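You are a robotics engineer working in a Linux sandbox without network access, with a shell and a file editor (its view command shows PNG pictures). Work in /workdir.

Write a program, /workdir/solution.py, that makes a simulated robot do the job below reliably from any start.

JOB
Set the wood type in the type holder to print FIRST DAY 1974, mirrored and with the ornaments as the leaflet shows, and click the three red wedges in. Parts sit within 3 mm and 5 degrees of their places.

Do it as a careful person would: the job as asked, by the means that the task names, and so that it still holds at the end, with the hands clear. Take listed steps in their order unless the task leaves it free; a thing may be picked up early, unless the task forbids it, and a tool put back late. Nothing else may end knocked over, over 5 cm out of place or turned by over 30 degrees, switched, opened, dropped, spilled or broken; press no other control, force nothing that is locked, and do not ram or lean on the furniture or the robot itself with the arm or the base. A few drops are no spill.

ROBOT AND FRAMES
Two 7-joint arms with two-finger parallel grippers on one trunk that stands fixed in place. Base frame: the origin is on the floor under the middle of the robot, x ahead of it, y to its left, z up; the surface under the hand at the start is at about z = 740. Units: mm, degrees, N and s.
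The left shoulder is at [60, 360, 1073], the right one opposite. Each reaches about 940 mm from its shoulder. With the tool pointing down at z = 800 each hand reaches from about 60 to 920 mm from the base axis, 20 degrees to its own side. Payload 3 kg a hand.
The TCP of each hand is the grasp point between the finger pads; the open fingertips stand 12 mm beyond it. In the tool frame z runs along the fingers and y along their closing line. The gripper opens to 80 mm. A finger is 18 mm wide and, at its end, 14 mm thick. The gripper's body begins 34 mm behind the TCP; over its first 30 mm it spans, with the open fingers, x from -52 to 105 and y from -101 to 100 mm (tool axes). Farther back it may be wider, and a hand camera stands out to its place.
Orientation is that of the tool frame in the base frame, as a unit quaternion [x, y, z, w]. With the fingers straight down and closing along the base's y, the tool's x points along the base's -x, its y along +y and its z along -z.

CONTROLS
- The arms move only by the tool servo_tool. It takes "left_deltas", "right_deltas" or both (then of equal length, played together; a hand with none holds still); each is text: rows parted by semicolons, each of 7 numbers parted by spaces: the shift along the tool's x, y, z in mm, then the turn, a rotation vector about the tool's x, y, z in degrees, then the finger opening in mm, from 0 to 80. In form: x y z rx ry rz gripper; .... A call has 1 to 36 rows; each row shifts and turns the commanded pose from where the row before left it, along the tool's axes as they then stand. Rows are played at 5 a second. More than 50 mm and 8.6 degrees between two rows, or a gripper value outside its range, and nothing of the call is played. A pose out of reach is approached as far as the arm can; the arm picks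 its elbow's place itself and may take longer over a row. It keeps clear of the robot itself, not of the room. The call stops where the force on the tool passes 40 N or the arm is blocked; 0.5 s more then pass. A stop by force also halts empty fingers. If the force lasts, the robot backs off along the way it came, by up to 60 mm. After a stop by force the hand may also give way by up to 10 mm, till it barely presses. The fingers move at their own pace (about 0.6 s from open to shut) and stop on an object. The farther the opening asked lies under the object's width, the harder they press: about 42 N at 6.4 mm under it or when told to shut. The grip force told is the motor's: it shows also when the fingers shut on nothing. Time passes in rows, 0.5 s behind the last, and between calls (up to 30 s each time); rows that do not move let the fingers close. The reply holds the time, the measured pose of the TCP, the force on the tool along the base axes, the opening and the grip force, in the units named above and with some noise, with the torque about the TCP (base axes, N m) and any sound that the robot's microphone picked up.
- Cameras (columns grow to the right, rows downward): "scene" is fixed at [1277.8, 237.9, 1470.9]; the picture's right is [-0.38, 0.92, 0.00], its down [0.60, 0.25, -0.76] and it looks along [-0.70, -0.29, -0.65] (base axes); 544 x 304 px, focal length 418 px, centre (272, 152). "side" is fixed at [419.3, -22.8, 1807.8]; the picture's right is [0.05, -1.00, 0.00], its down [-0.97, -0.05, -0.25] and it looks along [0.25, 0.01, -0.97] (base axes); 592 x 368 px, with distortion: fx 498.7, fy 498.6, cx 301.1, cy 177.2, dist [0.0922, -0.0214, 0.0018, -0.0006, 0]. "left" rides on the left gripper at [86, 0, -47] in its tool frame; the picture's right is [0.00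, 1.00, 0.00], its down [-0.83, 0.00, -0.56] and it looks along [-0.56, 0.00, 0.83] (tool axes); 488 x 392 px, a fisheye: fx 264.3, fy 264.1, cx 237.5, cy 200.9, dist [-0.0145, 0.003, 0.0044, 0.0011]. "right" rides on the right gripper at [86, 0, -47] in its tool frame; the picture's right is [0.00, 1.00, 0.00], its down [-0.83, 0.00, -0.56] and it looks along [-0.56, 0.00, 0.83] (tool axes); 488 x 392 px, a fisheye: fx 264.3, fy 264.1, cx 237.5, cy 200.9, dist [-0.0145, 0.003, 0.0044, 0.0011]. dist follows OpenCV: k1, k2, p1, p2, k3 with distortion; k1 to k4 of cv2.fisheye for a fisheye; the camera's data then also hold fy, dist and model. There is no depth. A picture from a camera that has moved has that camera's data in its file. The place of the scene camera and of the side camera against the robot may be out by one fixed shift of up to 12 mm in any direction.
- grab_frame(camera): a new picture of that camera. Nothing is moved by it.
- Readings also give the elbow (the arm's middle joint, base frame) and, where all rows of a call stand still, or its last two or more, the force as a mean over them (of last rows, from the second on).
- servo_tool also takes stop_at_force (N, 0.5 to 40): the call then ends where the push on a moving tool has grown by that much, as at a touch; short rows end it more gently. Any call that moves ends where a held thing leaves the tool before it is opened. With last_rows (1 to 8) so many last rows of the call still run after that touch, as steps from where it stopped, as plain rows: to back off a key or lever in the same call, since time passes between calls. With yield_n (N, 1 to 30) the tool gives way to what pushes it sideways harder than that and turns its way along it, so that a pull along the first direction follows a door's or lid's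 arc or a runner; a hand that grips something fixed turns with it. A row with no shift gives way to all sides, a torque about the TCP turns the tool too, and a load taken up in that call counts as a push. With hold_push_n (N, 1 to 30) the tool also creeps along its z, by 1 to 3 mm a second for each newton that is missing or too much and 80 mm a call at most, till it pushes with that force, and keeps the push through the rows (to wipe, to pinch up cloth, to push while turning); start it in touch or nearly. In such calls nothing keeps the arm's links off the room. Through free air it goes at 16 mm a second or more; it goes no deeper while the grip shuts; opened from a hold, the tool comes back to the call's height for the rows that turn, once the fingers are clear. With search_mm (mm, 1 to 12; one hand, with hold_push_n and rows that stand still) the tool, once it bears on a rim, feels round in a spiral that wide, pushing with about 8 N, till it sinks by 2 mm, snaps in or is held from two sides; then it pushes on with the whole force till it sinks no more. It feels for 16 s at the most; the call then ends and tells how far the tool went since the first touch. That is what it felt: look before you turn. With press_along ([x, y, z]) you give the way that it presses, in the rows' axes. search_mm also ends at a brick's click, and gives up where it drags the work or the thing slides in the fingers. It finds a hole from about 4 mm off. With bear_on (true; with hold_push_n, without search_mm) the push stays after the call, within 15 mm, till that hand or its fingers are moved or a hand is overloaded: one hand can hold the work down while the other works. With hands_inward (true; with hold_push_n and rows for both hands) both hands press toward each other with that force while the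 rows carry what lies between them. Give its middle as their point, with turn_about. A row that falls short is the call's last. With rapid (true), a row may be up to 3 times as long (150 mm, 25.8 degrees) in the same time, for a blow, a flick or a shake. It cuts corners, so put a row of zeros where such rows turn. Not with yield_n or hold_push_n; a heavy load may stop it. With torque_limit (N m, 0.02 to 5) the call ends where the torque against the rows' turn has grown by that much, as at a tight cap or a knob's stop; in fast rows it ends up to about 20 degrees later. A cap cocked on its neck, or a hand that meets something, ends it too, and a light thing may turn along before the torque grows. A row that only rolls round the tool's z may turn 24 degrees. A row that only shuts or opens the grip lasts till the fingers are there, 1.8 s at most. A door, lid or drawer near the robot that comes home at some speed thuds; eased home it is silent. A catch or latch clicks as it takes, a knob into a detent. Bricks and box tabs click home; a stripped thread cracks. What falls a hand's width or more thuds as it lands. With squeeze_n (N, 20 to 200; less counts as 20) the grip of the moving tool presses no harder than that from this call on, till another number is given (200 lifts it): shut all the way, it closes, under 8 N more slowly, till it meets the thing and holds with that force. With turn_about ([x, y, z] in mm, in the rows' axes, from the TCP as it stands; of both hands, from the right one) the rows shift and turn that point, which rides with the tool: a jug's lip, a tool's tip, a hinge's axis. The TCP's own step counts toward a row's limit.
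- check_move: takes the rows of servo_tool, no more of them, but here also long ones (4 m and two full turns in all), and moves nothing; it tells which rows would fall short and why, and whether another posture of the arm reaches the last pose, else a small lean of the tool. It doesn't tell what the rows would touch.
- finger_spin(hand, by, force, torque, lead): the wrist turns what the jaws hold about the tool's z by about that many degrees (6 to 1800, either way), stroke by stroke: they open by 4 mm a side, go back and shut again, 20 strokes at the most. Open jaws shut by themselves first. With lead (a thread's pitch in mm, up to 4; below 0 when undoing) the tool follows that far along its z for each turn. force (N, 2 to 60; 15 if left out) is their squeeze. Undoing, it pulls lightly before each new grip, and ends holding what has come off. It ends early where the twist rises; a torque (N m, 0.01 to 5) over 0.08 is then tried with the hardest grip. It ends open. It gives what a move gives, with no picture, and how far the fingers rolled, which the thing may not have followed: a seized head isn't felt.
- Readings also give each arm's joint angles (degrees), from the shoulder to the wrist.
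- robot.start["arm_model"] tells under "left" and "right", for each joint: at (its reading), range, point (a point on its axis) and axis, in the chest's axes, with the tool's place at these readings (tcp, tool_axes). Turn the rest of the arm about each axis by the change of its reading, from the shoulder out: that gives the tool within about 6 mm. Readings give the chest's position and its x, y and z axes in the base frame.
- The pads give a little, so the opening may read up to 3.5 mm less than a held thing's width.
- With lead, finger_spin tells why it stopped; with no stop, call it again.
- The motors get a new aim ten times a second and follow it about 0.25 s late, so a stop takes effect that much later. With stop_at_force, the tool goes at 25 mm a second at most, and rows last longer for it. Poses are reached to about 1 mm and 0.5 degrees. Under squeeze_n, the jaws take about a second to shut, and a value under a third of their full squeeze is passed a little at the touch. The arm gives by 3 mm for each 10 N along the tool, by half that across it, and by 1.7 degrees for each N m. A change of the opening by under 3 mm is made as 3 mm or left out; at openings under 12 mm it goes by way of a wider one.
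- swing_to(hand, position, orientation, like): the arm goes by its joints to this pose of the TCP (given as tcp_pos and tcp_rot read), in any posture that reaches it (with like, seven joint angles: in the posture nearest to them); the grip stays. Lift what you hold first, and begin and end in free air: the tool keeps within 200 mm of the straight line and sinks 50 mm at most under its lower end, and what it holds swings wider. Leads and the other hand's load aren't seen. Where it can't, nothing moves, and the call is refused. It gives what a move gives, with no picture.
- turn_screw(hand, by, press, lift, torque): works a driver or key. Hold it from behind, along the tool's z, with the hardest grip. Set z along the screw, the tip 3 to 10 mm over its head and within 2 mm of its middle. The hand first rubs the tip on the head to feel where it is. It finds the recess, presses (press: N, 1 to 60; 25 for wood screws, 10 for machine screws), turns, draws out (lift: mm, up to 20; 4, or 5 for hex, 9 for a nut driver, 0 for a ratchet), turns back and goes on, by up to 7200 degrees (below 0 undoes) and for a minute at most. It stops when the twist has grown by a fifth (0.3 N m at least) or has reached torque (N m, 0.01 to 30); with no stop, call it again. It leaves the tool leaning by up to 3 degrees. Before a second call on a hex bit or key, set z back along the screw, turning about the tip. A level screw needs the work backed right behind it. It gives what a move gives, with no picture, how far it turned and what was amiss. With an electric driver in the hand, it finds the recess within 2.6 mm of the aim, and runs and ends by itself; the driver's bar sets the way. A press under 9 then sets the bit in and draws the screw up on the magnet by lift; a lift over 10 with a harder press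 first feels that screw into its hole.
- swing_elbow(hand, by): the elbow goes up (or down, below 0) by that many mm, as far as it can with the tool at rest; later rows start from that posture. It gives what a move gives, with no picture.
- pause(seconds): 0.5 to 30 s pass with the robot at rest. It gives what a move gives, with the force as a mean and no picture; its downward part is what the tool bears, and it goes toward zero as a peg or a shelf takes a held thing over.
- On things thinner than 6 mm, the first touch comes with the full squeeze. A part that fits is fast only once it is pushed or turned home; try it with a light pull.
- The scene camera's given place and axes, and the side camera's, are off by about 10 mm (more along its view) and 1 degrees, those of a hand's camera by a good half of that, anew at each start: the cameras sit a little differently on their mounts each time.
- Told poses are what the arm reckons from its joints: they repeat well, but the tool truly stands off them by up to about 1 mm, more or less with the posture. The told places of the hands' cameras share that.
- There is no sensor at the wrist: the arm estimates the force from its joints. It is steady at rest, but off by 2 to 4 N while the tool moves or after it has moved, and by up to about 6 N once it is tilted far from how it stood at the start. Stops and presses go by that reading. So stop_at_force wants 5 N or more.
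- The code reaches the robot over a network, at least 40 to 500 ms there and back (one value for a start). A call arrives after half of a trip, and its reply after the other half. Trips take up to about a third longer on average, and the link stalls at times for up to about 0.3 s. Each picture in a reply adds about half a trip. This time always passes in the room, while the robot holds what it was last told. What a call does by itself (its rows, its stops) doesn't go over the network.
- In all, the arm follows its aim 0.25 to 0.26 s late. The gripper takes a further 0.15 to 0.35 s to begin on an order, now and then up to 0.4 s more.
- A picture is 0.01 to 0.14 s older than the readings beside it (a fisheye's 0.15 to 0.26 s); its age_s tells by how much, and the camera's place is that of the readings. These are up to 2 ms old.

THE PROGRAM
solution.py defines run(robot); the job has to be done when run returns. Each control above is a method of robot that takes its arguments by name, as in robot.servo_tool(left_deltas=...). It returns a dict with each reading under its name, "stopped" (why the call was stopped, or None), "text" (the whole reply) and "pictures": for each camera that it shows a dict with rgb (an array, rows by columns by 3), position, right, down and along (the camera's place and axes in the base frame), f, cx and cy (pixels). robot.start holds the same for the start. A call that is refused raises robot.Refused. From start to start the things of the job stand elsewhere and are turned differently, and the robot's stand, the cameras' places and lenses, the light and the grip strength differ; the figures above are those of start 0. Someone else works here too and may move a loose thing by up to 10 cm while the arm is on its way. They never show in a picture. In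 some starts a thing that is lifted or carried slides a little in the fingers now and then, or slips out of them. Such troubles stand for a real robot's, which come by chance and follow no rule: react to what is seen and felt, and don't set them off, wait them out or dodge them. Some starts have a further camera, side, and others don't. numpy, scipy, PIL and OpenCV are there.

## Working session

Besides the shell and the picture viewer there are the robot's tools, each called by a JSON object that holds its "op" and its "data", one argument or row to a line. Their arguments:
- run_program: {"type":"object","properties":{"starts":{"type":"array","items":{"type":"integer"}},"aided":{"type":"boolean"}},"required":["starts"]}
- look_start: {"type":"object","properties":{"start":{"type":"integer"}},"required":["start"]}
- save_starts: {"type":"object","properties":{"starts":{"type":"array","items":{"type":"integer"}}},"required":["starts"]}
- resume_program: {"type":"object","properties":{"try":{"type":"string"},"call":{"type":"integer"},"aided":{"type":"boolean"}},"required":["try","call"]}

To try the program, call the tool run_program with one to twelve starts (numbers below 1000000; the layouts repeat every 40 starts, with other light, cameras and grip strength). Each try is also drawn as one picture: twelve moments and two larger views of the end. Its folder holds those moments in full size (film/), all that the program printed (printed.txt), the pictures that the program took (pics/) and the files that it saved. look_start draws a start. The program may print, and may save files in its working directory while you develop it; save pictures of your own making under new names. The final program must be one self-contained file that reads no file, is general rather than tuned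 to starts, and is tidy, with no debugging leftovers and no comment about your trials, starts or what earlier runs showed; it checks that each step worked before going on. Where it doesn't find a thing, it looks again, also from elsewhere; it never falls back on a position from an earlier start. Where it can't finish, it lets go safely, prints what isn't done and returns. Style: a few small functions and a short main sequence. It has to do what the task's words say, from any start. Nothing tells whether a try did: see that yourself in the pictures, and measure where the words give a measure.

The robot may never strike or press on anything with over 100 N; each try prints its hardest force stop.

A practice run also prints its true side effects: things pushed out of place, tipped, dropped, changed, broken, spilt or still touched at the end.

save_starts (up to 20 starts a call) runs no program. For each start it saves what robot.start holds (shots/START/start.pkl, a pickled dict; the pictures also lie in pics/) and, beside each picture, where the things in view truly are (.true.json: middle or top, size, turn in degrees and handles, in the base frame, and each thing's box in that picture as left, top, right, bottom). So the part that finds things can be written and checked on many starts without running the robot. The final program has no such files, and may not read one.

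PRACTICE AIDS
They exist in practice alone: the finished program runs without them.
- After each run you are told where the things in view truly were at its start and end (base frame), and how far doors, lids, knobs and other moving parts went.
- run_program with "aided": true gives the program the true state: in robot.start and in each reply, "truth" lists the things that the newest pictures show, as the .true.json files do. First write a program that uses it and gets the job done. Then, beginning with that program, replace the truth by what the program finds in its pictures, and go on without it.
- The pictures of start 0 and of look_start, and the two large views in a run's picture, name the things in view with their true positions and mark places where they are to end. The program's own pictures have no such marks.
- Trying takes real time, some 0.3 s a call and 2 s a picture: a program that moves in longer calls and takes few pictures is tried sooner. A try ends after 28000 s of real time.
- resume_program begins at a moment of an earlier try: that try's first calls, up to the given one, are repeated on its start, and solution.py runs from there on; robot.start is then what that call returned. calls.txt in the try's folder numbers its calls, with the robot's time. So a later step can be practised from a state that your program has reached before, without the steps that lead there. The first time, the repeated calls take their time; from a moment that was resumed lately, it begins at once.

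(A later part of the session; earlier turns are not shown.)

```bash
cd /workdir/dev/parts; cat h_job.py
```

```text
# ---------------------------------------------------------------- taking a part up and putting it down


def go_above(scene, hand, tool):
    """Takes the hand to above a pose, if the arm can go on to that pose; tells whether it did."""
    make_way(scene, hand)
    poses = route(scene, hand, hand.tool, above(tool))
    if poses is None or not hand.can_follow(poses + hand.line(above(tool), tool)):
        return False
    travel(scene, hand, above(tool))
    return True


def approach(scene, part, place):
    """Takes a hand to above the part, turned for the best grip; gives that hand and the grip."""
    for _, hand, grip in ways_to_take(scene, part, place):
        hand.opening = grip.opening(part)
        LOG.say("approach", part.kind, hand.name, grip)  # DEBUG
        if go_above(scene, hand, grip.tool(part)):
            return hand, grip
    scene.loose.remove(part)
    scene.lost = part.middle
    scene.lost = drag_clear(scene, part)
    raise Setback(f"the {part.kind} can't be gripped where it is")


def look_closely(scene, hand, part):
    """The part as a look from close by shows it, if it still is as it was seen before."""
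    view = hand.look()
    scene.loose.remove(part)
    scene.lost = part.middle
    if part.stands and not part.seated and slant(view, part.middle) < 58:
        seen = recognise([view], part.middle, scene.known, part.level)
    elif part.sure:
        seen = fit_part([view], part, scene.known)
    else:
        examine(scene, part.middle, part.kind)
        raise Setback("the part's face can't be read from there")
    if not note(scene, seen, sure=True) or not alike(seen, part, 20) or apart(seen.middle, part.middle) > 8:
        raise Setback(f"the {part.kind} isn't as it was seen before")
    note_neighbours(scene, view, seen.middle)
    seen.pose = min(same_looking(seen.kind, seen.pose), key=lambda at: angle_between(part.pose, at))
    return seen


def between_pads(part, width):
    """A gripped part in the tool's frame, turned flat against the pads if the opening tells that it has."""
    axis = np.abs(part.pose[1, :3]).argmax()
    turn = Rotation.align_vectors([(0, np.sign(part.pose[1, axis]), 0)], [part.pose[:3, axis]])[0]
    flat = width < (*KINDS[part.kind][:2], FACE)[axis] + 0.5
    return Part(part.kind, nudged(part.pose, np.r_[0, 0, 0, turn.as_rotvec(degrees=True) * flat]))


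def take(scene, hand, part, grip):
    """Grips the part and lifts it."""
    tool, hold = grip.tool(part), grip.hold(part)
    if margins(hand, tool, hand.opening, scene.obstacles(without=part))[1] < 0.5:
        raise Setback("there is no room for this grip")
    hand.settle(tool @ pose((0, 0, -grip.depth - 9)), 0.8, 1.0)
    hand.shift(tool[:3, 2] * (tool[:3, 2] @ (tool - hand.tool)[:3, 3]), step=5, stop_at_force=8)
    short = tool[:3, 2] @ (tool - hand.tool)[:3, 3]
    if short > grip.depth / 2:
        raise Setback("the fingers have met something")
    hand.set_fingers(0)
    if not min(KINDS[part.kind][:2]) - 4 < hand.width < opening_for(part.kind, hold) - 4:
        raise Setback("the fingers haven't got the part")
    scene.loose.remove(part)
    hand.held, hand.misses = between_pads(Part(part.kind, inverse(hold @ pose((0, 0, -short)))), hand.width), 0
    if stopped := hand.move(above(hand.tool), step=15, rest=0):
        raise Setback(stopped)


def fetch(scene, part, place):
    """Takes a part up for a place; gives the hand that holds it."""
    hand, grip = approach(scene, part, place)
    take(scene, hand, look_closely(scene, hand, part), grip)
    return hand


def measure_hold(scene, hand, view):
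    """Finds how the part sits in the fingers now; it may have slid."""
    freedoms = np.kron(np.diag([1, 4]), view.tool[:3, :3].T)
    flat = np.abs(hand.held.pose[1, :3]).max() > 0.995
    seen = fit_part([view], carried(hand), scene.known, freedoms[:2])
    slid = fit_part([view], seen, scene.known, freedoms[[0, 1, 2, 4]] if flat else freedoms, rounds=9)
    for fit in (seen, slid):  # DEBUG
        change = inverse(view.tool) @ fit.pose @ inverse(hand.held.pose) @ pose(hand.held.middle)  # DEBUG
        LOG.say("hold", fit.kind, "change", change[:3, 3] - hand.held.middle, turn_of(change), "misfit", fit.misfit)  # DEBUG
    seen = slid if slid.misfit < 0.8 * seen.misfit - 0.015 else seen
    if seen.misfit < 0.35:
        hand.held = Part(seen.kind, inverse(view.tool) @ seen.pose)


def lower_onto_table(hand, tool):
    """Lowers the held part from above this pose till it touches the table, and lets go; gives it as it was then."""
    tool = shifted(tool, (0, 0, TABLE - Part(hand.held.kind, tool @ hand.held.pose).level))
    if not hand.move(shifted(tool, (0, 0, 5)), step=10, rest=0, stop_at_force=8):
        hand.lower(tool[2, 3] - 2, 1, 5)
    part, hand.held = carried(hand), None
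    hand.set_fingers(hand.width + 10)
    hand.move(above(hand.tool), step=20)
    return part


def put_down(scene, hand, place):
    """Puts the held part on the table, standing if it can be, to take it up again in a better way."""
    for _ in range(3):
        hold = inverse(hand.held.pose)
        spot = next((at for at in stopovers(scene, hand, place) if go_above(scene, hand, at @ hold)), None)
        if spot is None:
            raise Setback("there is no room to put the part down")
        measure_hold(scene, hand, view := hand.look())
        if not note_neighbours(scene, view, spot[:3, 3]) and angle_between(inverse(hold), hand.held.pose) < 6:
            break
    LOG.say("put down", spot[:3, 3], "tilt", tilt_of(spot), "tool tilt", 180 - tilt_of(spot @ hold))  # DEBUG
    part = lower_onto_table(hand, spot @ hold)
    scene.lost = part.middle
    if tilt_of(part.pose) < 30:
        scene.loose.append(Part(part.kind, upright(*part.pose[:2, 3], TABLE, yaw_of(part.pose)), sure=True))
    else:
        examine(scene, part.middle, part.kind)


# ---------------------------------------------------------------- setting a part into the holder


def seating(scene, hand, place):
    """The tool's pose with the held part seated in its place, or None if it can't be set as it is held."""
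    hold = inverse(hand.held.pose)
    if abs(hold[1, 1]) < 0.995 or hold[2, 2] > -0.95:
        return None
    cost, tool = best_seat(scene, hand, place, hold)
    drop = release_pose(scene, tool, hand.width)[2, 3] - tool[2, 3]
    LOG.say("aim", cost, "drop", drop)  # DEBUG
    return tool if cost < np.inf and drop < 9.8 else None


def aim_at(scene, hand, place):
    """Measures holder and hold; gives the tool's pose with the part seated, or None if it can't be set so."""
    tool = seating(scene, hand, place)
    for _ in range(4):
        if tool is None:
            break
        measure_hold(scene, hand, measure_holder(scene, hand, tool))
        meant, tool = tool, seating(scene, hand, place)
        if tool is not None and np.linalg.norm((tool - meant)[:3, 3]) < 15:
            return tool
    return None


def lag(scene, place):
    """How far short of its own place the last part in this place's row stands."""
    row = [at.pose[0, 3] - part.pose[0, 3] for part, at in zip(scene.set, places()) if at in row_of(place)]
    return max(row[-1], 0) if row else 0.0


def lower_in(scene, hand, tool, allowance):
    """Lowers the held part into its pocket; if it meets the rim, feels round for the way in."""
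    depth, ready = release_pose(scene, tool, hand.width)[2, 3], shifted(tool, (0, 0, FACE + 4))
    hand.settle(ready)
    if hand.off(ready) > 2.5:
        raise Setback("the arm falls short of the pocket")
    for _ in range(3):
        hand.lower(depth, 2, 5)
        height = hand.tool[2, 3]
        if height < depth + allowance:
            return
        if abs(height - tool[2, 3] - (RIM - FLOOR)) < 2:
            LOG.say("RIM", height - tool[2, 3])  # DEBUG
            hand.play([hand.tool], hold_push_n=6, search_mm=3)
            if hand.tool[2, 3] > height - 2:
                break
    raise Setback("the part doesn't go into its pocket")


def slide_to(scene, hand, tool, force):
    """Slides along the pocket, at the height of this pose, till level with it or till the row is closed."""
    along = scene.holder[:3, 0]
    for _ in range(3):
        if (way := along @ (tool - hand.tool)[:3, 3]) > 0.6:
            hand.move(at_height(shifted(hand.tool, way * along), tool[2, 3]), 1.2, stop_at_force=force)
    LOG.say("slid to", along @ (hand.tool - tool)[:3, 3], "z", hand.tool[2, 3] - tool[2, 3])  # DEBUG


def insert(scene, hand, place, tool):
    """Sets the held part into its pocket, close up to its neighbour, and lets go."""
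    def short_by(gap):
        return shifted(tool, -gap * scene.holder[:3, 0])

    if hand.off(tool) > 130:
        travel(scene, hand, above(tool))
    if place in row_of(place)[:-1]:
        lower_in(scene, hand, short_by(lag(scene, place) + 4.5), 1.2)
        slide_to(scene, hand, release_pose(scene, short_by(1.1), hand.width), 7)
    else:
        lower_in(scene, hand, short_by(0.3 * (place.kind == "wedge")), 2.5)
    scene.lost, hand.held = carried(hand).middle, None
    hand.set_fingers(hand.width + 3.6)
    hand.rise()


def shortfall(scene, part, place):
    """How far short of this place a part stands, the right way round, in the place's pocket; None if it doesn't."""
    room = place.pose[0, 3] - row_of(place)[-1].pose[0, 3] + 4.5
    for at in same_looking(part.kind, part.pose):
        miss = inverse(scene.holder @ place.pose) @ at
        along, across, up = miss[:3, 3]
        if -room < along < 3.5 and abs(across) < 2 and abs(up) < 5 and angle_between(np.eye(4), miss) < 12:
            return -along
    return None


def check_seat(scene, hand, place, tool):
    """Looks where the part has come to stand."""
    view = measure_holder(scene, hand, tool, [place])
    seen = fit_part([view], Part(place.kind, scene.holder @ place.pose, seated=True), scene.known)
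    miss = inverse(scene.holder @ place.pose) @ seen.pose  # DEBUG
    LOG.say("seat", place.kind, miss[:3, 3], "yaw", yaw_of(miss), "misfit", seen.misfit)  # DEBUG
    if seen.misfit < GOOD_FIT and shortfall(scene, seen, place) is not None:
        scene.loose.append(seen)
    else:
        examine(scene, apply(scene.holder @ place.pose, (-6, 0, 10)), place.kind)


def point_at(scene, spot, added=(), turns=(0, 180), pitches=(0, 8, -8, 16, -16)):
    """Takes shut fingertips to just above a spot in the holder's frame; gives the hand and its pose at the spot."""
    def tool(turn, pitch):
        return pointing(apply(scene.holder, spot), yaw_of(scene.holder) + turn, pitch) @ pose((0, 0, -TIP))

    costs = {(hand, turn, pitch): abs(pitch) / 3 + strain(hand, tool(turn, pitch), 0, scene.fixtures)
             for hand, turn, pitch in product(scene.hands, turns, pitches)}
    for hand, *way in sorted((way for way in costs if costs[way] < np.inf), key=costs.get):
        hand.opening = 0.0
        if go_above(scene, hand, tool(*way)):
            measure_holder(scene, hand, tool(*way), added)
            travel(scene, hand, above(tool(*way)))
            hand.settle(at_height(tool(*way), RIM + 32), 0.6, 0.6)
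            return hand, tool(*way)
    raise Setback("the holder is out of reach")


def push_home(scene, place, short, added=()):
    """Pushes a row together from behind a part that stands so far short of this place; gives the hand."""
    hand, tool = point_at(scene, apply(place.pose, (-KINDS[place.kind][0] / 2 - 12 - short, 0, 15)), added)
    if hand.lower(tool[2, 3], 2, 7):
        slide_to(scene, hand, shifted(tool, (short + 4) * scene.holder[:3, 0]), 5)
    hand.rise()
    return hand


def drag_clear(scene, part):
    """Drags a part that lies in a pocket to where fingers fit before and behind it; gives where it is then."""
    x, y, _ = apply(inverse(scene.holder), part.middle)
    middle, row, length, _ = min(POCKETS[:3], key=lambda pocket: abs(pocket[1] - y))
    front = min([middle + length / 2] + [other.corners[:, 0].min() for other in scene.set if other.pose[1, 3] == row])
    back, top = middle - length / 2, part.corners[:, 2].max() - RIM
    way = max(min((front + back) / 2, front - 32), back + 12) - x
    if part.stands or abs(part.level - FLOOR) > 3 or not back < x < front or abs(way) < 3:
        return part.middle
    LOG.say("DRAG", x, way, top)  # DEBUG
    hand, tool = point_at(scene, (np.clip(x, back + 16, front - 17), row, top), turns=(90, 270), pitches=(0, 5, -5))
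    hand.lower(tool[2, 3] - 2, 1, 5)
    if hand.tool[2, 3] < tool[2, 3] + 1.2:
        hand.shift(way * scene.holder[:3, 0], 1.5, hold_push_n=5)
    hand.rise()
    return part.middle + way * scene.holder[:3, 0]


def accept(scene, part, place, short):
    """Counts a part as set if the next one can close the gap before it, or else pushes it on; tells which."""
    scene.loose.remove(part)
    standing = Part(place.kind, place.pose @ pose((-short, 0, 0)))
    if place not in row_of(place)[:-1] or short < (3.5 if place is row_of(place)[-2] else 7):
        scene.set.append(standing)
        return True
    scene.lost = part.middle
    hand = push_home(scene, place, short, [standing])
    check_seat(scene, hand, place, hand.tool)
    return False


def set_part(scene, place):
    """Takes a part of the right kind a step nearer to the place; tells whether one stands there."""
    hand = next((hand for hand in scene.hands if hand.held), None)
    if hand is None:
        part = find(scene, place.kind)
        if (short := shortfall(scene, part, place)) is not None:
            return accept(scene, part, place, short)
        if place.kind == "wedge" and not scene.over_holder(part.middle):
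            push_home(scene, row_of(place)[-2], 6)
        hand = fetch(scene, part, place)
    hand.misses += 1
    tool = aim_at(scene, hand, place) if hand.misses <= 2 else None
    if tool is None:
        put_down(scene, hand, place)
    else:
        insert(scene, hand, place, tool)
        check_seat(scene, hand, place, tool)
    return False


def click_in(scene, place):
    """Pushes a wedge down with the shut fingertips; tells whether it has clicked."""
    for force in (25, 32, 38):
        hand, tool = point_at(scene, apply(place.pose, (-5, 0, WEDGE_HEIGHT)))
        clicks = hand.clicks
        hand.lower(tool[2, 3] - force / 2, 1, force)
        hand.rise()
        if hand.clicks > clicks:
            return True
    return False


def shows_face(view, part):
    """Whether the view shows the part's face within 3 mm of where it is meant to be."""
    if part.kind == "wedge":
        top = apply(part.pose, grid((-3, 3), (-6, 6), WEDGE_HEIGHT))
        return bool(np.all(view.sample(view.red, top) > view.sample(view.wood, top)))
    face = cv2.resize(glyph(part.kind)[0].T, None, fx=0.25, fy=0.25, interpolation=cv2.INTER_AREA)
    xs, ys = (np.arange(-5.5 - size / 2, 6 + size / 2) / 2 for size in face.shape)
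    seen = view.sample(view.wood, apply(part.pose, grid(xs, ys, FACE - 1)))
    return best_match(seen, cv2.GaussianBlur(np.float32(255 - face), (0, 0), 1.2))[0] > 0.5


def check_forme(scene):
    """Looks over the filled holder; tells whether every part is to be seen in its place."""
    views = views_round(scene, scene.holder[:3, 3], 130, 2)
    if not any(locate_holder(scene, view) for view in views):
        return False
    parts = [Part(place.kind, scene.holder @ place.pose) for place in places()]
    LOG.say("final", [part.kind for part in parts if not any(shows_face(view, part) for view in views)])  # DEBUG
    return all(any(shows_face(view, part) for view in views) for part in parts)


# ---------------------------------------------------------------- the job


def recover(scene):
    """Notes what has slipped out of the fingers, and brings a hand that is down back up."""
    for hand in scene.hands:
        if hand.held and not hand.grips():
            scene.lost, hand.held = carried(hand).middle, None
        if hand.tool[2, 3] < TRAVEL - 4:
            if not hand.held and hand.opening == 0 and hand.width > 5:
                hand.set_fingers(hand.width + 5)
            hand.move(above(hand.tool), step=15)


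def persist(scene, tries, aim, step, *arguments):
    """Repeats a step, which tells whether its aim is reached, and gives up after so many tries."""
    for _ in range(tries):
        try:
            recover(scene)
            if step(scene, *arguments):
                return
        except Setback as setback:
            LOG.say("SETBACK", setback)  # DEBUG
            print(f"While {aim}: {setback}.")
    raise GiveUp(f"{aim} has failed")


def clear_away(scene):
    """Puts down what a hand still holds, and takes both hands out of the way."""
    for hand in scene.hands:
        for spot in free_spots(scene, scene.obstacles()) if hand.held else []:
            if go_above(scene, hand, tool := shifted(hand.tool, spot + (0, 0, TABLE + 15) - carried(hand).middle)):
                lower_onto_table(hand, tool)
                break
    park(scene, scene.hands)
    return True


def run(robot):
    scene = Scene(robot)
    LOG.start(scene)  # DEBUG
    try:
        persist(scene, 3, "finding the things", look_round)
        for place in places():
            persist(scene, 20, f"setting the {place.kind}", set_part, place)
            if place.kind == "wedge":
                persist(scene, 3, "clicking a wedge in", click_in, place)
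        persist(scene, 2, "checking the type", check_forme)
        print("The type is set and the three wedges have clicked in.")
    except GiveUp as trouble:
        print(f"Not done: {trouble}. Still to be set:", [place.kind for place in places()[len(scene.set):]])
    with suppress(GiveUp):
        persist(scene, 3, "clearing away", clear_away)
```

```bash
cd /workdir/dev; cat dv.py; cat rep.sh; cat t80.py; grep -n 'seat\|RIM\|SETBACK\|examined\|slid to\|put down\|snap' ../runs/042_start157/debug.txt | cut -c1-170
```

```text
import pickle, time, sys, os, json, glob
import numpy as np, cv2
import core as C
from core import *
from geo import save, tile, load
np.set_printoptions(precision=2,suppress=True,linewidth=160)
class Cam:
    def __init__(s,m=None): s.mount=None; s.balance=None
def toolof(rep,h):
    T=pose(rep[h+'_tcp_pos']); T[:3,:3]=Rotation.from_quat(rep[h+'_tcp_rot']).as_matrix(); return T
def logviews(path,cams):
    L=pickle.load(open(path,'rb'))
    for e in L: e['view']=View(e['pic'],cams[e['hand']],toolof(e['rep'],e['hand']),e['rep'][e['hand']+'_grip_width'])
    return L
def show_fit(view,part,others=(),n=130):
    s=Sighting(view,part,others); d=s.patch.draw(part.kind,part.pose).sum(0)
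    rgb=s.patch.read(np.asarray(view.picture['rgb'])); e=np.zeros(s.used.shape,np.float32); 
    if s.used.any(): e[s.used]=s.errors(part.kind,part.pose)
    a=np.clip(cv2.resize(rgb,(n,n),interpolation=cv2.INTER_CUBIC)*1.3,0,255).astype(np.uint8)
    b=cv2.resize(np.clip(128+e*200,0,255).astype(np.uint8)*s.used,(n,n),interpolation=cv2.INTER_NEAREST)
    cs,_=cv2.findContours(np.uint8(cv2.resize(d,(n,n),interpolation=cv2.INTER_CUBIC)>.5),cv2.RETR_LIST,cv2.CHAIN_APPROX_NONE); cv2.drawContours(a,cs,-1,(0,255,0),1)
    cv2.putText(a,'%s %.2f'%(part.kind,part.misfit),(2,12),0,.4,(255,255,0),1)
    return np.vstack([a,np.dstack([b]*3)])
def show_holder(v,H,parts=(),sc=2):
    im=cv2.resize(np.asarray(v.picture['rgb']),None,fx=sc,fy=sc,interpolation=cv2.INTER_CUBIC); im=np.clip(im*1.4,0,255).astype(np.uint8)
    pts,px,n,st,pk=rim_in_view(v,H,2,v.clear); pr=v.project(apply(H,pts)); d=((pr-px)*n).sum(1)
    for p,dd,s in zip(pr,d,st):
        cv2.circle(im,np.int32((p*sc+(sc-1)/2)*16).tolist(),20,(0,255,0) if abs(dd)<.8 and s>.3 else (255,0,0) if s>.3 else (0,0,255),-1,cv2.LINE_AA,4)
    return im
NAMES={'letter f type':'F','letter i type':'I','letter r type':'R','letter s type':'S','letter t type':'T','letter d type':'D','letter a type':'A','letter y type':'Y'}
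def truth_of(s):
    out={}
    for f in glob.glob(f'/workdir/shots/{s%40}/pics/*.true.json'):
        t=json.load(open(f)); t=t if isinstance(t,list) else t['things']
        for x in t: out[(x['name'],tuple(np.round(np.array(x['centre'][:2])/5)))]=x
    return list(out.values())

def run_views(folder):
    """Views of a run, with the state at each."""
    out=[]; f=open(folder+'/views.pkl','rb')
    while True:
        try: out.append(pickle.load(f))
        except Exception: break
    pics=[p for p in sorted(glob.glob(folder+'/pics/*.png'),key=lambda p:int(os.path.basename(p).split('_')[0])) if p.endswith(('_left.png','_right.png'))]
    pics=pics[-len(out):]
    for e,p in zip(out,pics):
        e['file']=p
    return out
def view_of(e,later=None):
    cam=Cam(); cam.mount=(later or e)['mount']; cam.balance=e['balance']; cam.held=e['held'] and Part(*e['held']); cam.tool=e['tool']
    pic=dict(e['pic']); pic['rgb']=cv2.imread(e['file'])[:,:,::-1].copy()
    return View(pic,cam,e['tool'],e['opening'])
def crop(view,point,r=40,n=360):
    px=view.project(point); rgb=np.asarray(view.picture['rgb']); 
    k=r*view.focal[0]/np.linalg.norm(view.eye-point)
    M=np.array([[2*k/n,0,px[0]-k],[0,2*k/n,px[1]-k]])
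    return np.clip(cv2.warpAffine(rgb,M,(n,n),flags=cv2.INTER_CUBIC|cv2.WARP_INVERSE_MAP)*1.3,0,255).astype(np.uint8)
class Rb:
    start=pickle.load(open('/workdir/shots/0/start.pkl','rb'))
def scene_at(e):
    sc=Scene(Rb); sc.holder=e['holder']; sc.leaflets=e['leaflets']; sc.area=e['area']
    sc.fixtures=np.vstack([leaflet_points(l,i>0) for i,l in enumerate(sc.leaflets)])
    sc.loose=[Part(*p) for p in e['loose']]; sc.set=[Part(*p) for p in e['set']]
    return sc
#!/bin/sh
cd /workdir/runs
for d in $1_*; do echo "== $d"; grep -h " seat " $d/debug.txt | sed 's/.*seat \([^ ]*\) \[ *\([^ ]*\) .*/\1:\2/' | tr '\n' ' '; echo
grep -h "slid to" $d/debug.txt | awk '{printf "%s/%s ",$4,$6}'; echo
grep -h "SETBACK\|RIM\|SHORT\|examined\|put down\|final\|DRAG\|UNTWIST\|DROP" $d/debug.txt | cut -c1-110 | head -${2:-25}; grep -c "heard: snap" $d/debug.txt; tail -1 $d/debug.txt | cut -c1-6; done; date
from dv import *
import sys
folder='/workdir/runs/'+sys.argv[1]; idx=[int(a) for a in sys.argv[2:]]
L=run_views(folder)
for e in L:
    if len(e['set'])<=max(idx)-0: continue
    v=view_of(e); sc=scene_at(e)
    if not v.shows(apply(sc.holder,[[0,33,10],[20,33,10]])) or np.linalg.norm(v.eye-sc.holder[:3,3])>220: continue
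    H,share=fit_holder(v,sc.holder,sc.seated,(5,4,3,2,2))
    if share<0.7: continue
    sc.holder=H; out=[]
    for i in idx:
        pl=places()[i]; known=sc.seated
        p=fit_part([v],Part(pl.kind,H@pl.pose,seated=True),known[:i]+known[i+1:])
        out.append('%s %.1f (%.2f)'%(pl.kind,(inverse(H@pl.pose)@p.pose)[0,3],p.misfit))
    print(e['n'],len(e['set']),e['held'] and e['held'][0],out)
127: 265 put down [520. 100. 740.] tilt 0.00 tool tilt 0.00
150: 297 slid to -0.49 z 0.14
156: 301 seat F [-1.5   0.07 -0.  ] yaw 0.54 misfit 0.06
177: 327 slid to 0.07 z 0.29
183: 334 seat I [ 0.15 -0.28  0.  ] yaw 0.23 misfit 0.12
203: 361 slid to -0.43 z 0.01
209: 366 seat R [ 0.51  0.19 -0.  ] yaw 0.22 misfit 0.18
228: 387 slid to 0.15 z 0.68
234: 391 seat S [-0.12 -0.28  0.  ] yaw 0.30 misfit 0.15
254: 412 slid to -0.53 z -0.39
260: 416 seat T [-0.73 -0.39  0.  ] yaw -0.02 misfit 0.10
279: 439 slid to -0.14 z 0.13
285: 443 seat D [-1.43 -0.16  0.  ] yaw -1.06 misfit 0.09
307: 475 slid to -0.17 z 0.12
313: 480 seat A [-0.66 -0.1  -0.  ] yaw -0.90 misfit 0.14
326: 501 put down [540.  40. 740.] tilt 0.00 tool tilt 10.00
349: 533 slid to -0.42 z 0.37
355: 537 seat Y [-0.94 -0.22 -0.  ] yaw -0.36 misfit 0.17
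374: 558 slid to -0.07 z -0.67
380: 563 seat horn [-0.56  0.18 -0.  ] yaw 0.32 misfit 0.14
399: 584 slid to -0.05 z 0.08
405: 588 seat star [-1.91  0.03  0.  ] yaw 0.00 misfit 0.06
424: 608 RIM 11.07
428: 624 slid to -0.19 z -0.55
434: 629 seat 1 [-0.33  0.21  0.  ] yaw -0.70 misfit 0.29
441: 659 examined 1 [692.61  92.43 760.2 ] yaw 88.1 up 1.00 misfit 0.28
454: 726 examined 1 [691.84  92.49 760.2 ] yaw 88.7 up 1.00 misfit 0.26
462: 794 examined 1 [691.92  92.54 760.2 ] yaw 88.0 up 1.00 misfit 0.26
470: 856 examined 1 [691.69  92.61 760.2 ] yaw 89.3 up 1.00 misfit 0.27
478: 916 examined 1 [691.92  92.69 760.2 ] yaw 89.1 up 1.00 misfit 0.26
486: 977 examined 1 [691.22  89.92 760.2 ] yaw -90.1 up 1.00 misfit 0.14
506:1043 slid to 0.04 z 0.06
512:1048 seat 9 [0.08 0.02 0.  ] yaw 0.13 misfit 0.18
525:1069 put down [560.  60. 740.] tilt 0.00 tool tilt 20.00
550:1105 RIM 11.37
554:1123 slid to -0.26 z -0.67
560:1128 seat 7 [-0.48 -0.21 -0.  ] yaw 2.18 misfit 0.14
573:1148 put down [560.  60. 740.] tilt 0.00 tool tilt 10.00
599:1181 slid to -0.37 z 0.25
605:1186 seat 4 [-1.4   0.04 -0.  ] yaw -1.27 misfit 0.14
625:1212 slid to 0.53 z -0.07
631:1216 seat star [-0.15 -0.41 -0.  ] yaw -0.55 misfit 0.16
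645:1238 put down [560.  60. 740.] tilt 0.00 tool tilt 0.00
674:1274 seat waves [-0.4   0.01 -0.  ] yaw 0.11 misfit 0.11
683:1283 slid to -0.56 z -0.31
711:1318 seat wedge [ 0.24 -0.01 -0.  ] yaw 0.25 misfit 0.04
721:1334   move l [758.7  156.1  770.16] hd -91 err [ 0.5   0.3  13.24] w 0.0 F [-2.   1.   3.1] t 1019.80 {'stop_at_force': 25} ['heard: snap', "stopped in row 24 (left 
731:1347 slid to 0.03 z 0.15
752:1370 SETBACK the part doesn't go into its pocket
765:1385 SETBACK the part doesn't go into its pocket
771:1394 put down [560.  60. 740.] tilt 0.00 tool tilt 0.00
787:1417 slid to 0.33 z -0.06
813:1443 seat wedge [ 0.23 -0.08 -0.  ] yaw 1.10 misfit 0.04
820:1455   move l [725.3  163.6  770.53] hd -90 err [ 0.8   0.7  12.77] w 0.0 F [-1.2  0.9  3.7] t 1132.00 {'stop_at_force': 25} ['heard: snap', "stopped in row 24 (left 
831:1468 slid to -0.08 z -0.33
855:1489 seat wedge [ 0.19 -0.05  0.  ] yaw -1.49 misfit 0.04
862:1499   move l [691.7  166.9  770.45] hd -90 err [ 0.   -0.1  12.85] w 0.0 F [-1.5 -0.1  1.4] t 1183.40 {'stop_at_force': 25} ['heard: snap', "stopped in row 23 (left 
```

```bash
cd /workdir/dev; sed -n '406,490p' ../runs/042_start157/debug.txt | cut -c1-220; sed -n '720,815p' ../runs/042_start157/debug.txt | cut -c1-220
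```

```text
 588 approach 1 left Grip(heading=0, pitch=0, roll=0, depth=4.2, ahead=0.0, aside=0.0)
 590   move l [610.97  91.25 810.  ] hd -116 err [-0.17  1.15  0.6 ] w 29.6 F [ 1.3 -0.2  0.2] t 435.80  
 591 view 64 left elbow [297.9, 296.9, 1287.1]
 593 note 1 [611.75  90.73 750.2 ] yaw -116.5 up 1.00 misfit 0.08
 595   move l [611.75  90.73 781.4 ] hd -116 err [ 0.25 -0.13 -1.  ] w 29.6 F [-0.1  1.4  1. ] t 439.40  
 596   move l [611.75  90.73 781.4 ] hd -116 err [-0.25 -0.13  1.  ] w 29.6 F [-1.   1.9 -0.2] t 441.10  
 597   move l [611.5  90.6 768.2] hd -117 err [ 0.1 -0.7 -0.4] w 29.6 F [-0.2  1.3  1.1] t 442.50 {'stop_at_force': 8} 
 599   move l [611.6  89.9 767.8] hd -117 err [ 0.   0.  -0.1] w 19.5 F [-0.3  1.4  1. ] t 444.20  
 600   move l [611.69  89.76 810.  ] hd -117 err [-0.09  0.44  0.5 ] w 19.5 F [-0.6 -0.8 -0.7] t 445.40  
 600 aim 0.45 drop 8.95
 602   move l [691.65  43.98 810.  ] hd -90 err [ 0.35  0.42 -0.6 ] w 19.5 F [-0.6  0.1  0. ] t 447.30  
 603 view 65 left elbow [332.9, 271.0, 1228.1]
 603 holder [725.34 139.81 761.97] yaw -90.26 tilt [0.04 0.02] share 0.88
 603 hold 1 change [0.27 0.43 0.  ] [0. 0. 0.] misfit 0.04
 603 hold 1 change [ 1.21  0.55 -0.8 ] [-0.  -1.1 -0. ] misfit 0.05
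 603 aim 0.45 drop 8.92
 606   move l [691.3   96.01 804.73] hd -90 err [0.1  0.49 0.37] w 19.5 F [-0.1  1.1  0.4] t 449.70  
 608   move l [691.4   96.5  786.65] hd -90 err [ 0.1  -0.7   2.15] w 19.5 F [-0.9  0.2  0.8] t 452.50 {'stop_at_force': 5} ["stopped in row 11 (left hand): the force on the tool changed by as much as was asked; the comm
 608 RIM 11.07
 619   move l [691.5  95.8 788.8] hd -90 err [ -1.4  -2.2 -10.8] w 19.5 F [-1.3  0.4  1.3] t 458.70 {'hold_push_n': 6, 'search_mm': 3} ['the left tool went since the first touch: [-1.4, -1.1, -5.3]', 'stopped in row 2 (l
 622   move l [690.1   93.6  786.65] hd -90 err [ 0.3  -0.2   0.25] w 19.5 F [-1.2  0.5 -1.5] t 460.50 {'stop_at_force': 5} 
 624   move l [690.39  90.71 786.65] hd -90 err [ 0.01  0.19 -0.55] w 19.5 F [-0.2 -0.1 -0.7] t 462.00 {'stop_at_force': 7} 
 624 slid to -0.19 z -0.55
 625   move l [690.4  90.9 786.1] hd -90 err [0. 0. 0.] w 23.7 F [-0.2 -0.1 -0.4] t 463.20  
 626   move l [690.4  90.9 810. ] hd -90 err [-0.1  0.5 -0.3] w 23.7 F [-0.4  0.7 -1.1] t 464.30  
 628   move l [691.06  43.75 810.  ] hd -90 err [-0.56 -0.25 -0.1 ] w 23.7 F [-0.7  1.2 -0.2] t 466.00  
 629 view 66 left elbow [332.1, 269.9, 1229.0]
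 629 holder [725.21 139.82 762.06] yaw -90.42 tilt [0.04 0.05] share 0.89
 629 seat 1 [-0.33  0.21  0.  ] yaw -0.70 misfit 0.29
 633   move l [718.89  82.22 830.  ] hd -23 err [ 0.51 -0.52 -0.1 ] w 79.6 F [-2.  -0.3  0. ] t 470.30  
 634 view 67 left elbow [323.0, 247.0, 1231.0]
 637   move l [675.34  68.78 830.  ] hd -123 err [0.26 0.52 0.1 ] w 79.6 F [-0.5  0.4  1.1] t 474.10  
 638 view 68 left elbow [323.8, 290.3, 1253.1]
 642   move l [707.62 118.76 830.  ] hd 57 err [ 0.58 -0.56  0.6 ] w 79.6 F [-1.5 -0.1  0.3] t 480.10  
 644 view 69 left elbow [301.0, 224.0, 1246.9]
 659 examined 1 [692.61  92.43 760.2 ] yaw 88.1 up 1.00 misfit 0.28
 670 note 1 [692.61  92.43 760.2 ] yaw 88.1 up 1.00 misfit 0.28
 687   move l [672.84  97.77 910.  ] hd -23 err [-0.34  0.13 -0.2 ] w 79.6 F [ 0.3  0.2 -0.8] t 509.80  
 688 view 70 left elbow [272.0, 263.9, 1302.9]
 692   move l [702.54 106.75 910.  ] hd -123 err [-0.04  0.35 -0.6 ] w 79.6 F [-0.6  0.6  0.4] t 513.80  
 693 view 71 left elbow [302.1, 298.2, 1283.0]
 693 holder [724.72 139.74 762.28] yaw -90.21 tilt [-0.01 -0.01] share 0.97
 696   move l [717.5   88.65 830.  ] hd -22 err [-0.1  -0.25  0.3 ] w 79.6 F [-1.   0.8  0.8] t 518.30  
 698 view 72 left elbow [319.0, 241.8, 1234.0]
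 700   move l [674.05  74.89 830.  ] hd -122 err [-0.25 -0.09  0.1 ] w 79.6 F [ 1.   0.1 -0.5] t 522.20  
 702 view 73 left elbow [317.2, 282.1, 1258.9]
 707   move l [705.95 125.11 830.  ] hd 58 err [ 0.15  0.19 -0.2 ] w 79.6 F [-0.9  0.7  2.1] t 528.10  
 708 view 74 left elbow [296.9, 218.0, 1246.9]
 726 examined 1 [691.84  92.49 760.2 ] yaw 88.7 up 1.00 misfit 0.26
 739 note 1 [691.84  92.49 760.2 ] yaw 88.7 up 1.00 misfit 0.26
 758   move l [711.4   84.41 830.  ] hd -23 err [ 0.1  -0.31 -0.3 ] w 79.6 F [-0.8  1.9 -0.1] t 559.70  
 760 view 75 left elbow [316.0, 239.9, 1236.8]
 763   move l [667.83  71.03 830.  ] hd -123 err [ 0.17  0.07 -0.3 ] w 79.6 F [-0.4  0.  -0.2] t 563.50  
 764 view 76 left elbow [315.8, 283.0, 1261.1]
 769   move l [700.17 120.97 830.  ] hd 57 err [ 0.83  0.03 -0.1 ] w 79.6 F [-0.3  0.5 -0.1] t 569.40  
 770 view 77 left elbow [294.9, 216.9, 1249.0]
 794 examined 1 [691.92  92.54 760.2 ] yaw 88.0 up 1.00 misfit 0.26
 806 note 1 [691.92  92.54 760.2 ] yaw 88.0 up 1.00 misfit 0.26
 826   move l [723.57  90.82 830.  ] hd -22 err [ 0.03 -0.12 -0.2 ] w 79.6 F [-0.7  1.  -0.3] t 599.80  
 828 view 78 left elbow [321.0, 243.8, 1229.8]
 831   move l [680.2   76.79 830.  ] hd -122 err [-0.6  -0.19  0.2 ] w 79.6 F [-0.4  0.5  1.2] t 603.70  
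 832 view 79 left elbow [319.9, 283.7, 1255.0]
 837   move l [711.8  127.21 830.  ] hd 58 err [ 0.4   0.39 -0.7 ] w 79.6 F [-1.8  0.   1. ] t 609.60  
 838 view 80 left elbow [301.0, 219.9, 1243.0]
 856 examined 1 [691.69  92.61 760.2 ] yaw 89.3 up 1.00 misfit 0.27
 868 note 1 [691.69  92.61 760.2 ] yaw 89.3 up 1.00 misfit 0.27
 889   move l [717.5   88.65 830.  ] hd -22 err [0.3  0.05 0.5 ] w 79.6 F [-0.2  0.2  0.3] t 641.40  
 891 view 81 left elbow [318.0, 240.2, 1234.0]
 894   move l [674.05  74.89 830.  ] hd -122 err [-0.75 -0.49  1.3 ] w 79.6 F [0.  0.5 0.2] t 645.20  
 895 view 82 left elbow [317.9, 285.1, 1258.0]
 900   move l [705.95 125.11 830.  ] hd 58 err [ 0.65 -0.31 -1.4 ] w 79.6 F [-1.3  0.3  0.1] t 651.10  
 901 view 83 left elbow [298.0, 217.0, 1245.9]
 916 examined 1 [691.92  92.69 760.2 ] yaw 89.1 up 1.00 misfit 0.26
 927 note 1 [691.92  92.69 760.2 ] yaw 89.1 up 1.00 misfit 0.26
 948   move l [718.81  78.1  830.  ] hd -23 err [-0.31 -0.1  -0.6 ] w 79.6 F [-1.   0.7 -0.3] t 680.10  
 949 view 84 left elbow [320.1, 239.1, 1230.1]
 952   move l [675.18  64.9  830.  ] hd -123 err [-0.48  0.6   0.3 ] w 79.6 F [0.4 0.  0.8] t 684.00  
 953 view 85 left elbow [320.1, 281.0, 1254.1]
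 958   move l [707.73 114.7  830.  ] hd 57 err [-0.03 -0.4   0.6 ] w 79.6 F [-1.1 -1.3  0.5] t 689.90  
 959 view 86 left elbow [297.9, 214.0, 1243.0]
 977 examined 1 [691.22  89.92 760.2 ] yaw -90.1 up 1.00 misfit 0.14
 990 note 1 [691.22  89.92 760.2 ] yaw -90.1 up 1.00 misfit 0.14
 990 approach 9 left Grip(heading=0, pitch=0, roll=0, depth=4.2, ahead=0.0, aside=0.0)
1014   move l [635.63 424.6  810.  ] hd 59 err [-0.63  0.5  -2.1 ] w 29.6 F [-0.3  0.6  0.3] t 723.00  
1016 view 87 left elbow [291.9, 322.9, 1300.0]
1328   move l [758.49 156.4  794.  ] hd -90 err [ 0.21 -0.3   0.3 ] w 0.0 F [-0.1  0.5  0.3] t 1014.20  
1334   move l [758.7  156.1  770.16] hd -91 err [ 0.5   0.3  13.24] w 0.0 F [-2.   1.   3.1] t 1019.80 {'stop_at_force': 25} ['heard: snap', "stopped in row 24 (left hand): the force on the tool changed by as much as was
1336   move l [759.2 156.4 810. ] hd -91 err [-0.2 -0.4 -1. ] w 0.0 F [-0.5 -0.1 -0.1] t 1020.80  
1337   move l [725.15 169.4  810.  ] hd -90 err [-0.95  0.8   0.2 ] w 0.0 F [-0.3 -0.4  0.3] t 1022.40  
1339   move l [724.94 123.4  810.  ] hd -90 err [ 0.16 -0.4  -0.3 ] w 0.0 F [-1.6 -0.3 -0.7] t 1024.00  
1340 view 113 left elbow [347.9, 316.0, 1219.9]
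1340 holder [724.93 139.47 762.16] yaw -90.26 tilt [ 0.02 -0.02] share 0.98
1341   move l [725.06 169.34 810.  ] hd -90 err [ 0.34 -0.14  0.4 ] w 0.0 F [-1.9  0.   0.7] t 1026.00  
1343   move l [725.06 169.34 794.  ] hd -90 err [-0.06 -0.14  0.2 ] w 0.0 F [-0.1  0.2 -0.5] t 1027.70  
1344   move l [725.   169.2  777.15] hd -90 err [0.6  0.6  0.05] w 0.0 F [-1.5  0.   1.2] t 1030.40 {'stop_at_force': 7} 
1347   move l [725.55 159.33 777.15] hd -90 err [ 0.05 -0.03  0.15] w 0.0 F [-1.1  3.3  0.6] t 1033.10 {'stop_at_force': 5} 
1347 slid to 0.03 z 0.15
1349   move l [725.6 159.3 810. ] hd -90 err [-0.4 -0.6 -0.7] w 0.0 F [-1.3  0.1 -0.4] t 1034.30  
1349 approach wedge left Grip(heading=180, pitch=0, roll=0, depth=4.2, ahead=0.0, aside=0.0)
1351   move l [758.09   7.43 810.  ] hd -91 err [-0.69 -0.13 -0.1 ] w 29.9 F [-0.6  0.  -0.9] t 1037.10  
1352 view 114 left elbow [360.2, 244.9, 1133.9]
1353 note wedge [759.21   6.42 750.2 ] yaw 88.3 up 1.00 misfit 0.05
1355   move l [759.21   6.42 781.4 ] hd -92 err [-0.21 -0.12  0.9 ] w 29.9 F [-0.7  0.  -0.6] t 1040.00  
1356   move l [759.    6.3 768.2] hd -92 err [ 0.1  0.5 -0.4] w 29.9 F [-0.8 -0.3  0.8] t 1041.50 {'stop_at_force': 8} 
1358   move l [759.1   6.8 767.8] hd -92 err [ 0.  -0.4  0.2] w 19.5 F [-0.7  0.3 -0.5] t 1043.10  
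1359   move l [758.92   6.11 810.  ] hd -92 err [ 0.68 -0.01  0.4 ] w 19.5 F [-0.6  0.4 -0.1] t 1044.40  
1359 aim 0.47 drop 8.22
1361   move l [724.81 112.6  810.  ] hd -90 err [-0.51  0.1  -0.9 ] w 19.5 F [-2.3 -0.1 -1.2] t 1046.30  
1362 view 115 left elbow [348.0, 310.0, 1218.9]
1362 holder [725.14 139.89 762.26] yaw -90.32 tilt [ 0.02 -0.04] share 0.97
1363 hold wedge change [ 0.61  0.33 -0.  ] [-0.  0. -0.] misfit 0.07
1363 hold wedge change [-0.07  0.32  0.48] [ 0.   -1.63 -0.  ] misfit 0.05
1363 aim 0.47 drop 8.23
1365   move l [724.92 158.7  805.06] hd -90 err [ 0.18  0.2  -0.06] w 19.5 F [-1.7  1.   1.2] t 1048.60  
1367   move l [725.1  158.9  786.28] hd -90 err [ 0.3  -0.1  14.82] w 19.5 F [-1.5 -0.4  0.8] t 1050.20 {'stop_at_force': 5} ["stopped in row 5 (left hand): the force on the tool changed by as much as was asked; the comm
1368   move l [725.4  158.8  786.28] hd -90 err [ 0.3   0.   14.82] w 19.5 F [-1.3  0.3  0.9] t 1051.50 {'stop_at_force': 5} ["stopped in row 3 (left hand): the force on the tool changed by as much as was asked; the comm
1370   move l [725.7  158.8  786.28] hd -90 err [ 0.1   0.1  14.72] w 19.5 F [-1.8  0.3  0.6] t 1052.70 {'stop_at_force': 5} ["stopped in row 3 (left hand): the force on the tool changed by as much as was asked; the comm
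1370 SETBACK the part doesn't go into its pocket
1373   move l [725.34 158.99 810.  ] hd -90 err [ 0.06 -0.39  0.  ] w 19.5 F [-2.1 -0.4 -0.6] t 1055.40  
1373 aim 0.47 drop 8.23
1375   move l [724.66 112.4  810.  ] hd -90 err [-0.46 -0.   -0.1 ] w 19.5 F [-2.1  0.8  0.4] t 1056.90  
1376 view 116 left elbow [346.9, 308.8, 1219.9]
1376 holder [725.14 139.74 762.17] yaw -90.30 tilt [ 0.03 -0.04] share 1.00
1376 hold wedge change [-0.05  0.    0.  ] [ 0.  0. -0.] misfit 0.06
1376 hold wedge change [-0.64 -0.01  0.44] [ 0.   -1.65 -0.  ] misfit 0.05
1376 aim 0.47 drop 8.23
1378   move l [724.92 158.61 804.95] hd -90 err [ 0.38 -0.11 -0.15] w 19.5 F [-0.9  0.4 -0.3] t 1059.20  
1381   move l [725.3  158.5  786.19] hd -90 err [ 0.2  -0.1  14.91] w 19.5 F [-0.7  0.4  0.1] t 1060.80 {'stop_at_force': 5} ["stopped in row 5 (left hand): the force on the tool changed by as much as was asked; the comm
1383   move l [725.5  158.4  786.19] hd -90 err [ 0.3   0.   14.91] w 19.5 F [-0.9 -0.7  0.1] t 1062.00 {'stop_at_force': 5} ["stopped in row 3 (left hand): the force on the tool changed by as much as was asked; the comm
1385   move l [725.8  158.4  786.19] hd -90 err [-0.3   0.   14.91] w 19.5 F [-0.8  0.2 -0.1] t 1063.30 {'stop_at_force': 5} ["stopped in row 3 (left hand): the force on the tool changed by as much as was asked; the comm
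1385 SETBACK the part doesn't go into its pocket
1389   move l [725.53 158.47 810.  ] hd -90 err [-0.23  0.23 -0.2 ] w 19.5 F [-0.9 -0.6 -0.8] t 1066.00  
1393   move l [559.77  59.39 810.  ] hd -80 err [0.33 0.01 0.7 ] w 19.5 F [-0.6  0.9  0.9] t 1069.00  
1394 view 117 left elbow [283.0, 289.1, 1301.0]
1394 hold wedge change [ 0.07 -0.01 -0.  ] [-0. -0. -0.] misfit 0.05
1394 hold wedge change [-0.77 -0.04  0.69] [ 0.   -1.19 -0.  ] misfit 0.04
1394 put down [560.  60. 740.] tilt 0.00 tool tilt 0.00
1397   move l [559.77  59.39 772.8 ] hd -80 err [-0.47 -0.09 -0.3 ] w 19.5 F [-1.4  0.9  0.2] t 1071.80 {'stop_at_force': 8} 
1399   move l [559.3  59.3 765.8] hd -80 err [ 0.2 -0.3  2.2] w 19.5 F [-1.4 -0.1  1.7] t 1073.80 {'stop_at_force': 5} ["stopped in row 7 (left hand): the force on the tool changed by as much as was asked; the commanded 
1401   move l [559.5  59.  768. ] hd -80 err [0. 0. 0.] w 29.6 F [-1.2  0.   1.4] t 1075.40  
1402   move l [559.38  58.99 810.  ] hd -80 err [0.12 0.01 0.  ] w 29.6 F [-0.7  0.3 -0.5] t 1076.90  
1404   move l [725.3 169.6 810. ] hd -90 err [-0.5  1.3 -0.6] w 0.0 F [-1.4  0.5 -0.9] t 1079.10  
1406   move l [725.06 123.6  810.  ] hd -90 err [ 0.04 -0.2  -0.4 ] w 0.0 F [-0.5  1.   0. ] t 1080.90  
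1407 view 118 left elbow [347.0, 312.0, 1221.0]
1407 holder [724.99 139.77 762.17] yaw -90.25 tilt [0.03 0.  ] share 0.96
1408   move l [725.12 169.63 810.  ] hd -90 err [-0.72 -0.13  0.1 ] w 0.0 F [-0.7 -0.9  0.2] t 1082.80  
1409   move l [725.12 169.63 794.  ] hd -90 err [ 0.68  0.37 -0.1 ] w 0.0 F [-0.8  1.   2.1] t 1084.50  
1410   move l [725.12 169.63 794.  ] hd -90 err [-0.62 -0.63  0.3 ] w 0.0 F [-0.5 -0.6  0.4] t 1086.10  
1411   move l [725.12 169.63 794.  ] hd -90 err [ 0.28  0.07 -0.3 ] w 0.0 F [-1.   1.4  0.3] t 1087.80  
1413   move l [725.4  169.7  777.16] hd -91 err [-0.3  -0.2   0.64] w 0.0 F [-1.7  0.8  0.7] t 1090.40 {'stop_at_force': 7} 
1416   move l [725.06 159.63 777.16] hd -91 err [0.04 0.67 0.04] w 0.0 F [-1.1  0.7 -0.7] t 1093.10 {'stop_at_force': 5} 
1417   move l [725.1  159.63 777.16] hd -91 err [-0.2  -0.33 -0.06] w 0.0 F [-1.3  0.5 -0.3] t 1094.20 {'stop_at_force': 5} 
1417 slid to 0.33 z -0.06
1419   move l [724.9 159.3 810. ] hd -91 err [0.4 0.6 0. ] w 0.0 F [-0.5  0.4 -0.6] t 1095.40  
1419 approach wedge left Grip(heading=180, pitch=0, roll=0, depth=4.2, ahead=0.0, aside=0.0)
1421   move l [559.79  59.69 810.  ] hd -80 err [ 0.11 -1.09 -0.2 ] w 29.9 F [-1.   1.3  0.3] t 1097.60  
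1422 view 119 left elbow [283.0, 288.1, 1299.8]
1422 note wedge [559.74  59.85 750.2 ] yaw 99.7 up 1.00 misfit 0.04
1424   move l [559.74  59.85 781.4 ] hd -80 err [-0.04 -0.55 -0.3 ] w 29.9 F [-1.9  0.1 -0.6] t 1100.10  
1425   move l [559.7  59.3 768.2] hd -80 err [0.1 0.1 0. ] w 29.9 F [-1.4 -0.1  1.1] t 1101.50 {'stop_at_force': 8} 
1426   move l [559.8  59.4 768.2] hd -80 err [0.1 0.  0. ] w 19.5 F [-1.5  0.1  1. ] t 1103.20  
1427   move l [559.96  59.35 810.  ] hd -80 err [-0.56 -0.05  0.7 ] w 19.5 F [-1.2 -0.7 -1.2] t 1104.50  
1427 aim 0.47 drop 7.81
1429   move l [724.87 112.89 810.  ] hd -90 err [-0.17  0.81 -0.6 ] w 19.5 F [-1.7  0.2 -0.6] t 1106.80  
1430 view 120 left elbow [346.8, 309.1, 1219.2]
1430 holder [724.97 139.67 762.4 ] yaw -90.28 tilt [ 0.03 -0.06] share 1.00
1431 hold wedge change [ 0.07  0.29 -0.  ] [0. 0. 0.] misfit 0.06
1431 hold wedge change [-0.12  0.29  0.11] [ 0.   -1.19  0.  ] misfit 0.06
1431 aim 0.47 drop 7.84
1433   move l [724.78 159.03 805.59] hd -90 err [0.52 0.27 1.11] w 19.5 F [-1.1  0.3  0.3] t 1109.20  
1434   move l [724.78 159.03 805.59] hd -90 err [-0.18  0.07 -0.79] w 19.5 F [-0.1  0.1  1.3] t 1110.80  
1436   move l [724.78 159.03 805.59] hd -90 err [ 0.02 -0.63  0.21] w 19.5 F [-1.   0.7 -0.9] t 1112.50  
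1439   move l [724.8  158.4  786.43] hd -90 err [ 0.1  -0.1   0.57] w 19.5 F [-1.3 -1.4  1.7] t 1115.30 {'stop_at_force': 5} 
1440   move l [724.9 158.3 787. ] hd -90 err [0.  0.1 0. ] w 23.7 F [-1.4 -1.1  1.5] t 1116.60  
1441   move l [724.9 158.4 810. ] hd -90 err [-0.2  0.4 -0.9] w 23.7 F [-2.   0.6 -1.1] t 1117.70  
1442   move l [724.56 112.73 810.  ] hd -90 err [-0.06 -0.13  0.7 ] w 23.7 F [-1.8  0.3 -0.3] t 1119.40  
1443 view 121 left elbow [346.9, 308.1, 1219.0]
1443 holder [725.06 139.69 762.34] yaw -90.29 tilt [ 0.04 -0.02] share 1.00
1443 seat wedge [ 0.23 -0.08 -0.  ] yaw 1.10 misfit 0.04
1444   move l [725.19 163.82 810.  ] hd -90 err [ 0.01 -0.22 -0.4 ] w 0.0 F [ 0.   0.  -0.7] t 1121.30  
1446   move l [724.96 117.82 810.  ] hd -90 err [0.04 0.78 0.7 ] w 0.0 F [-0.4  1.1  0.2] t 1123.00  
```

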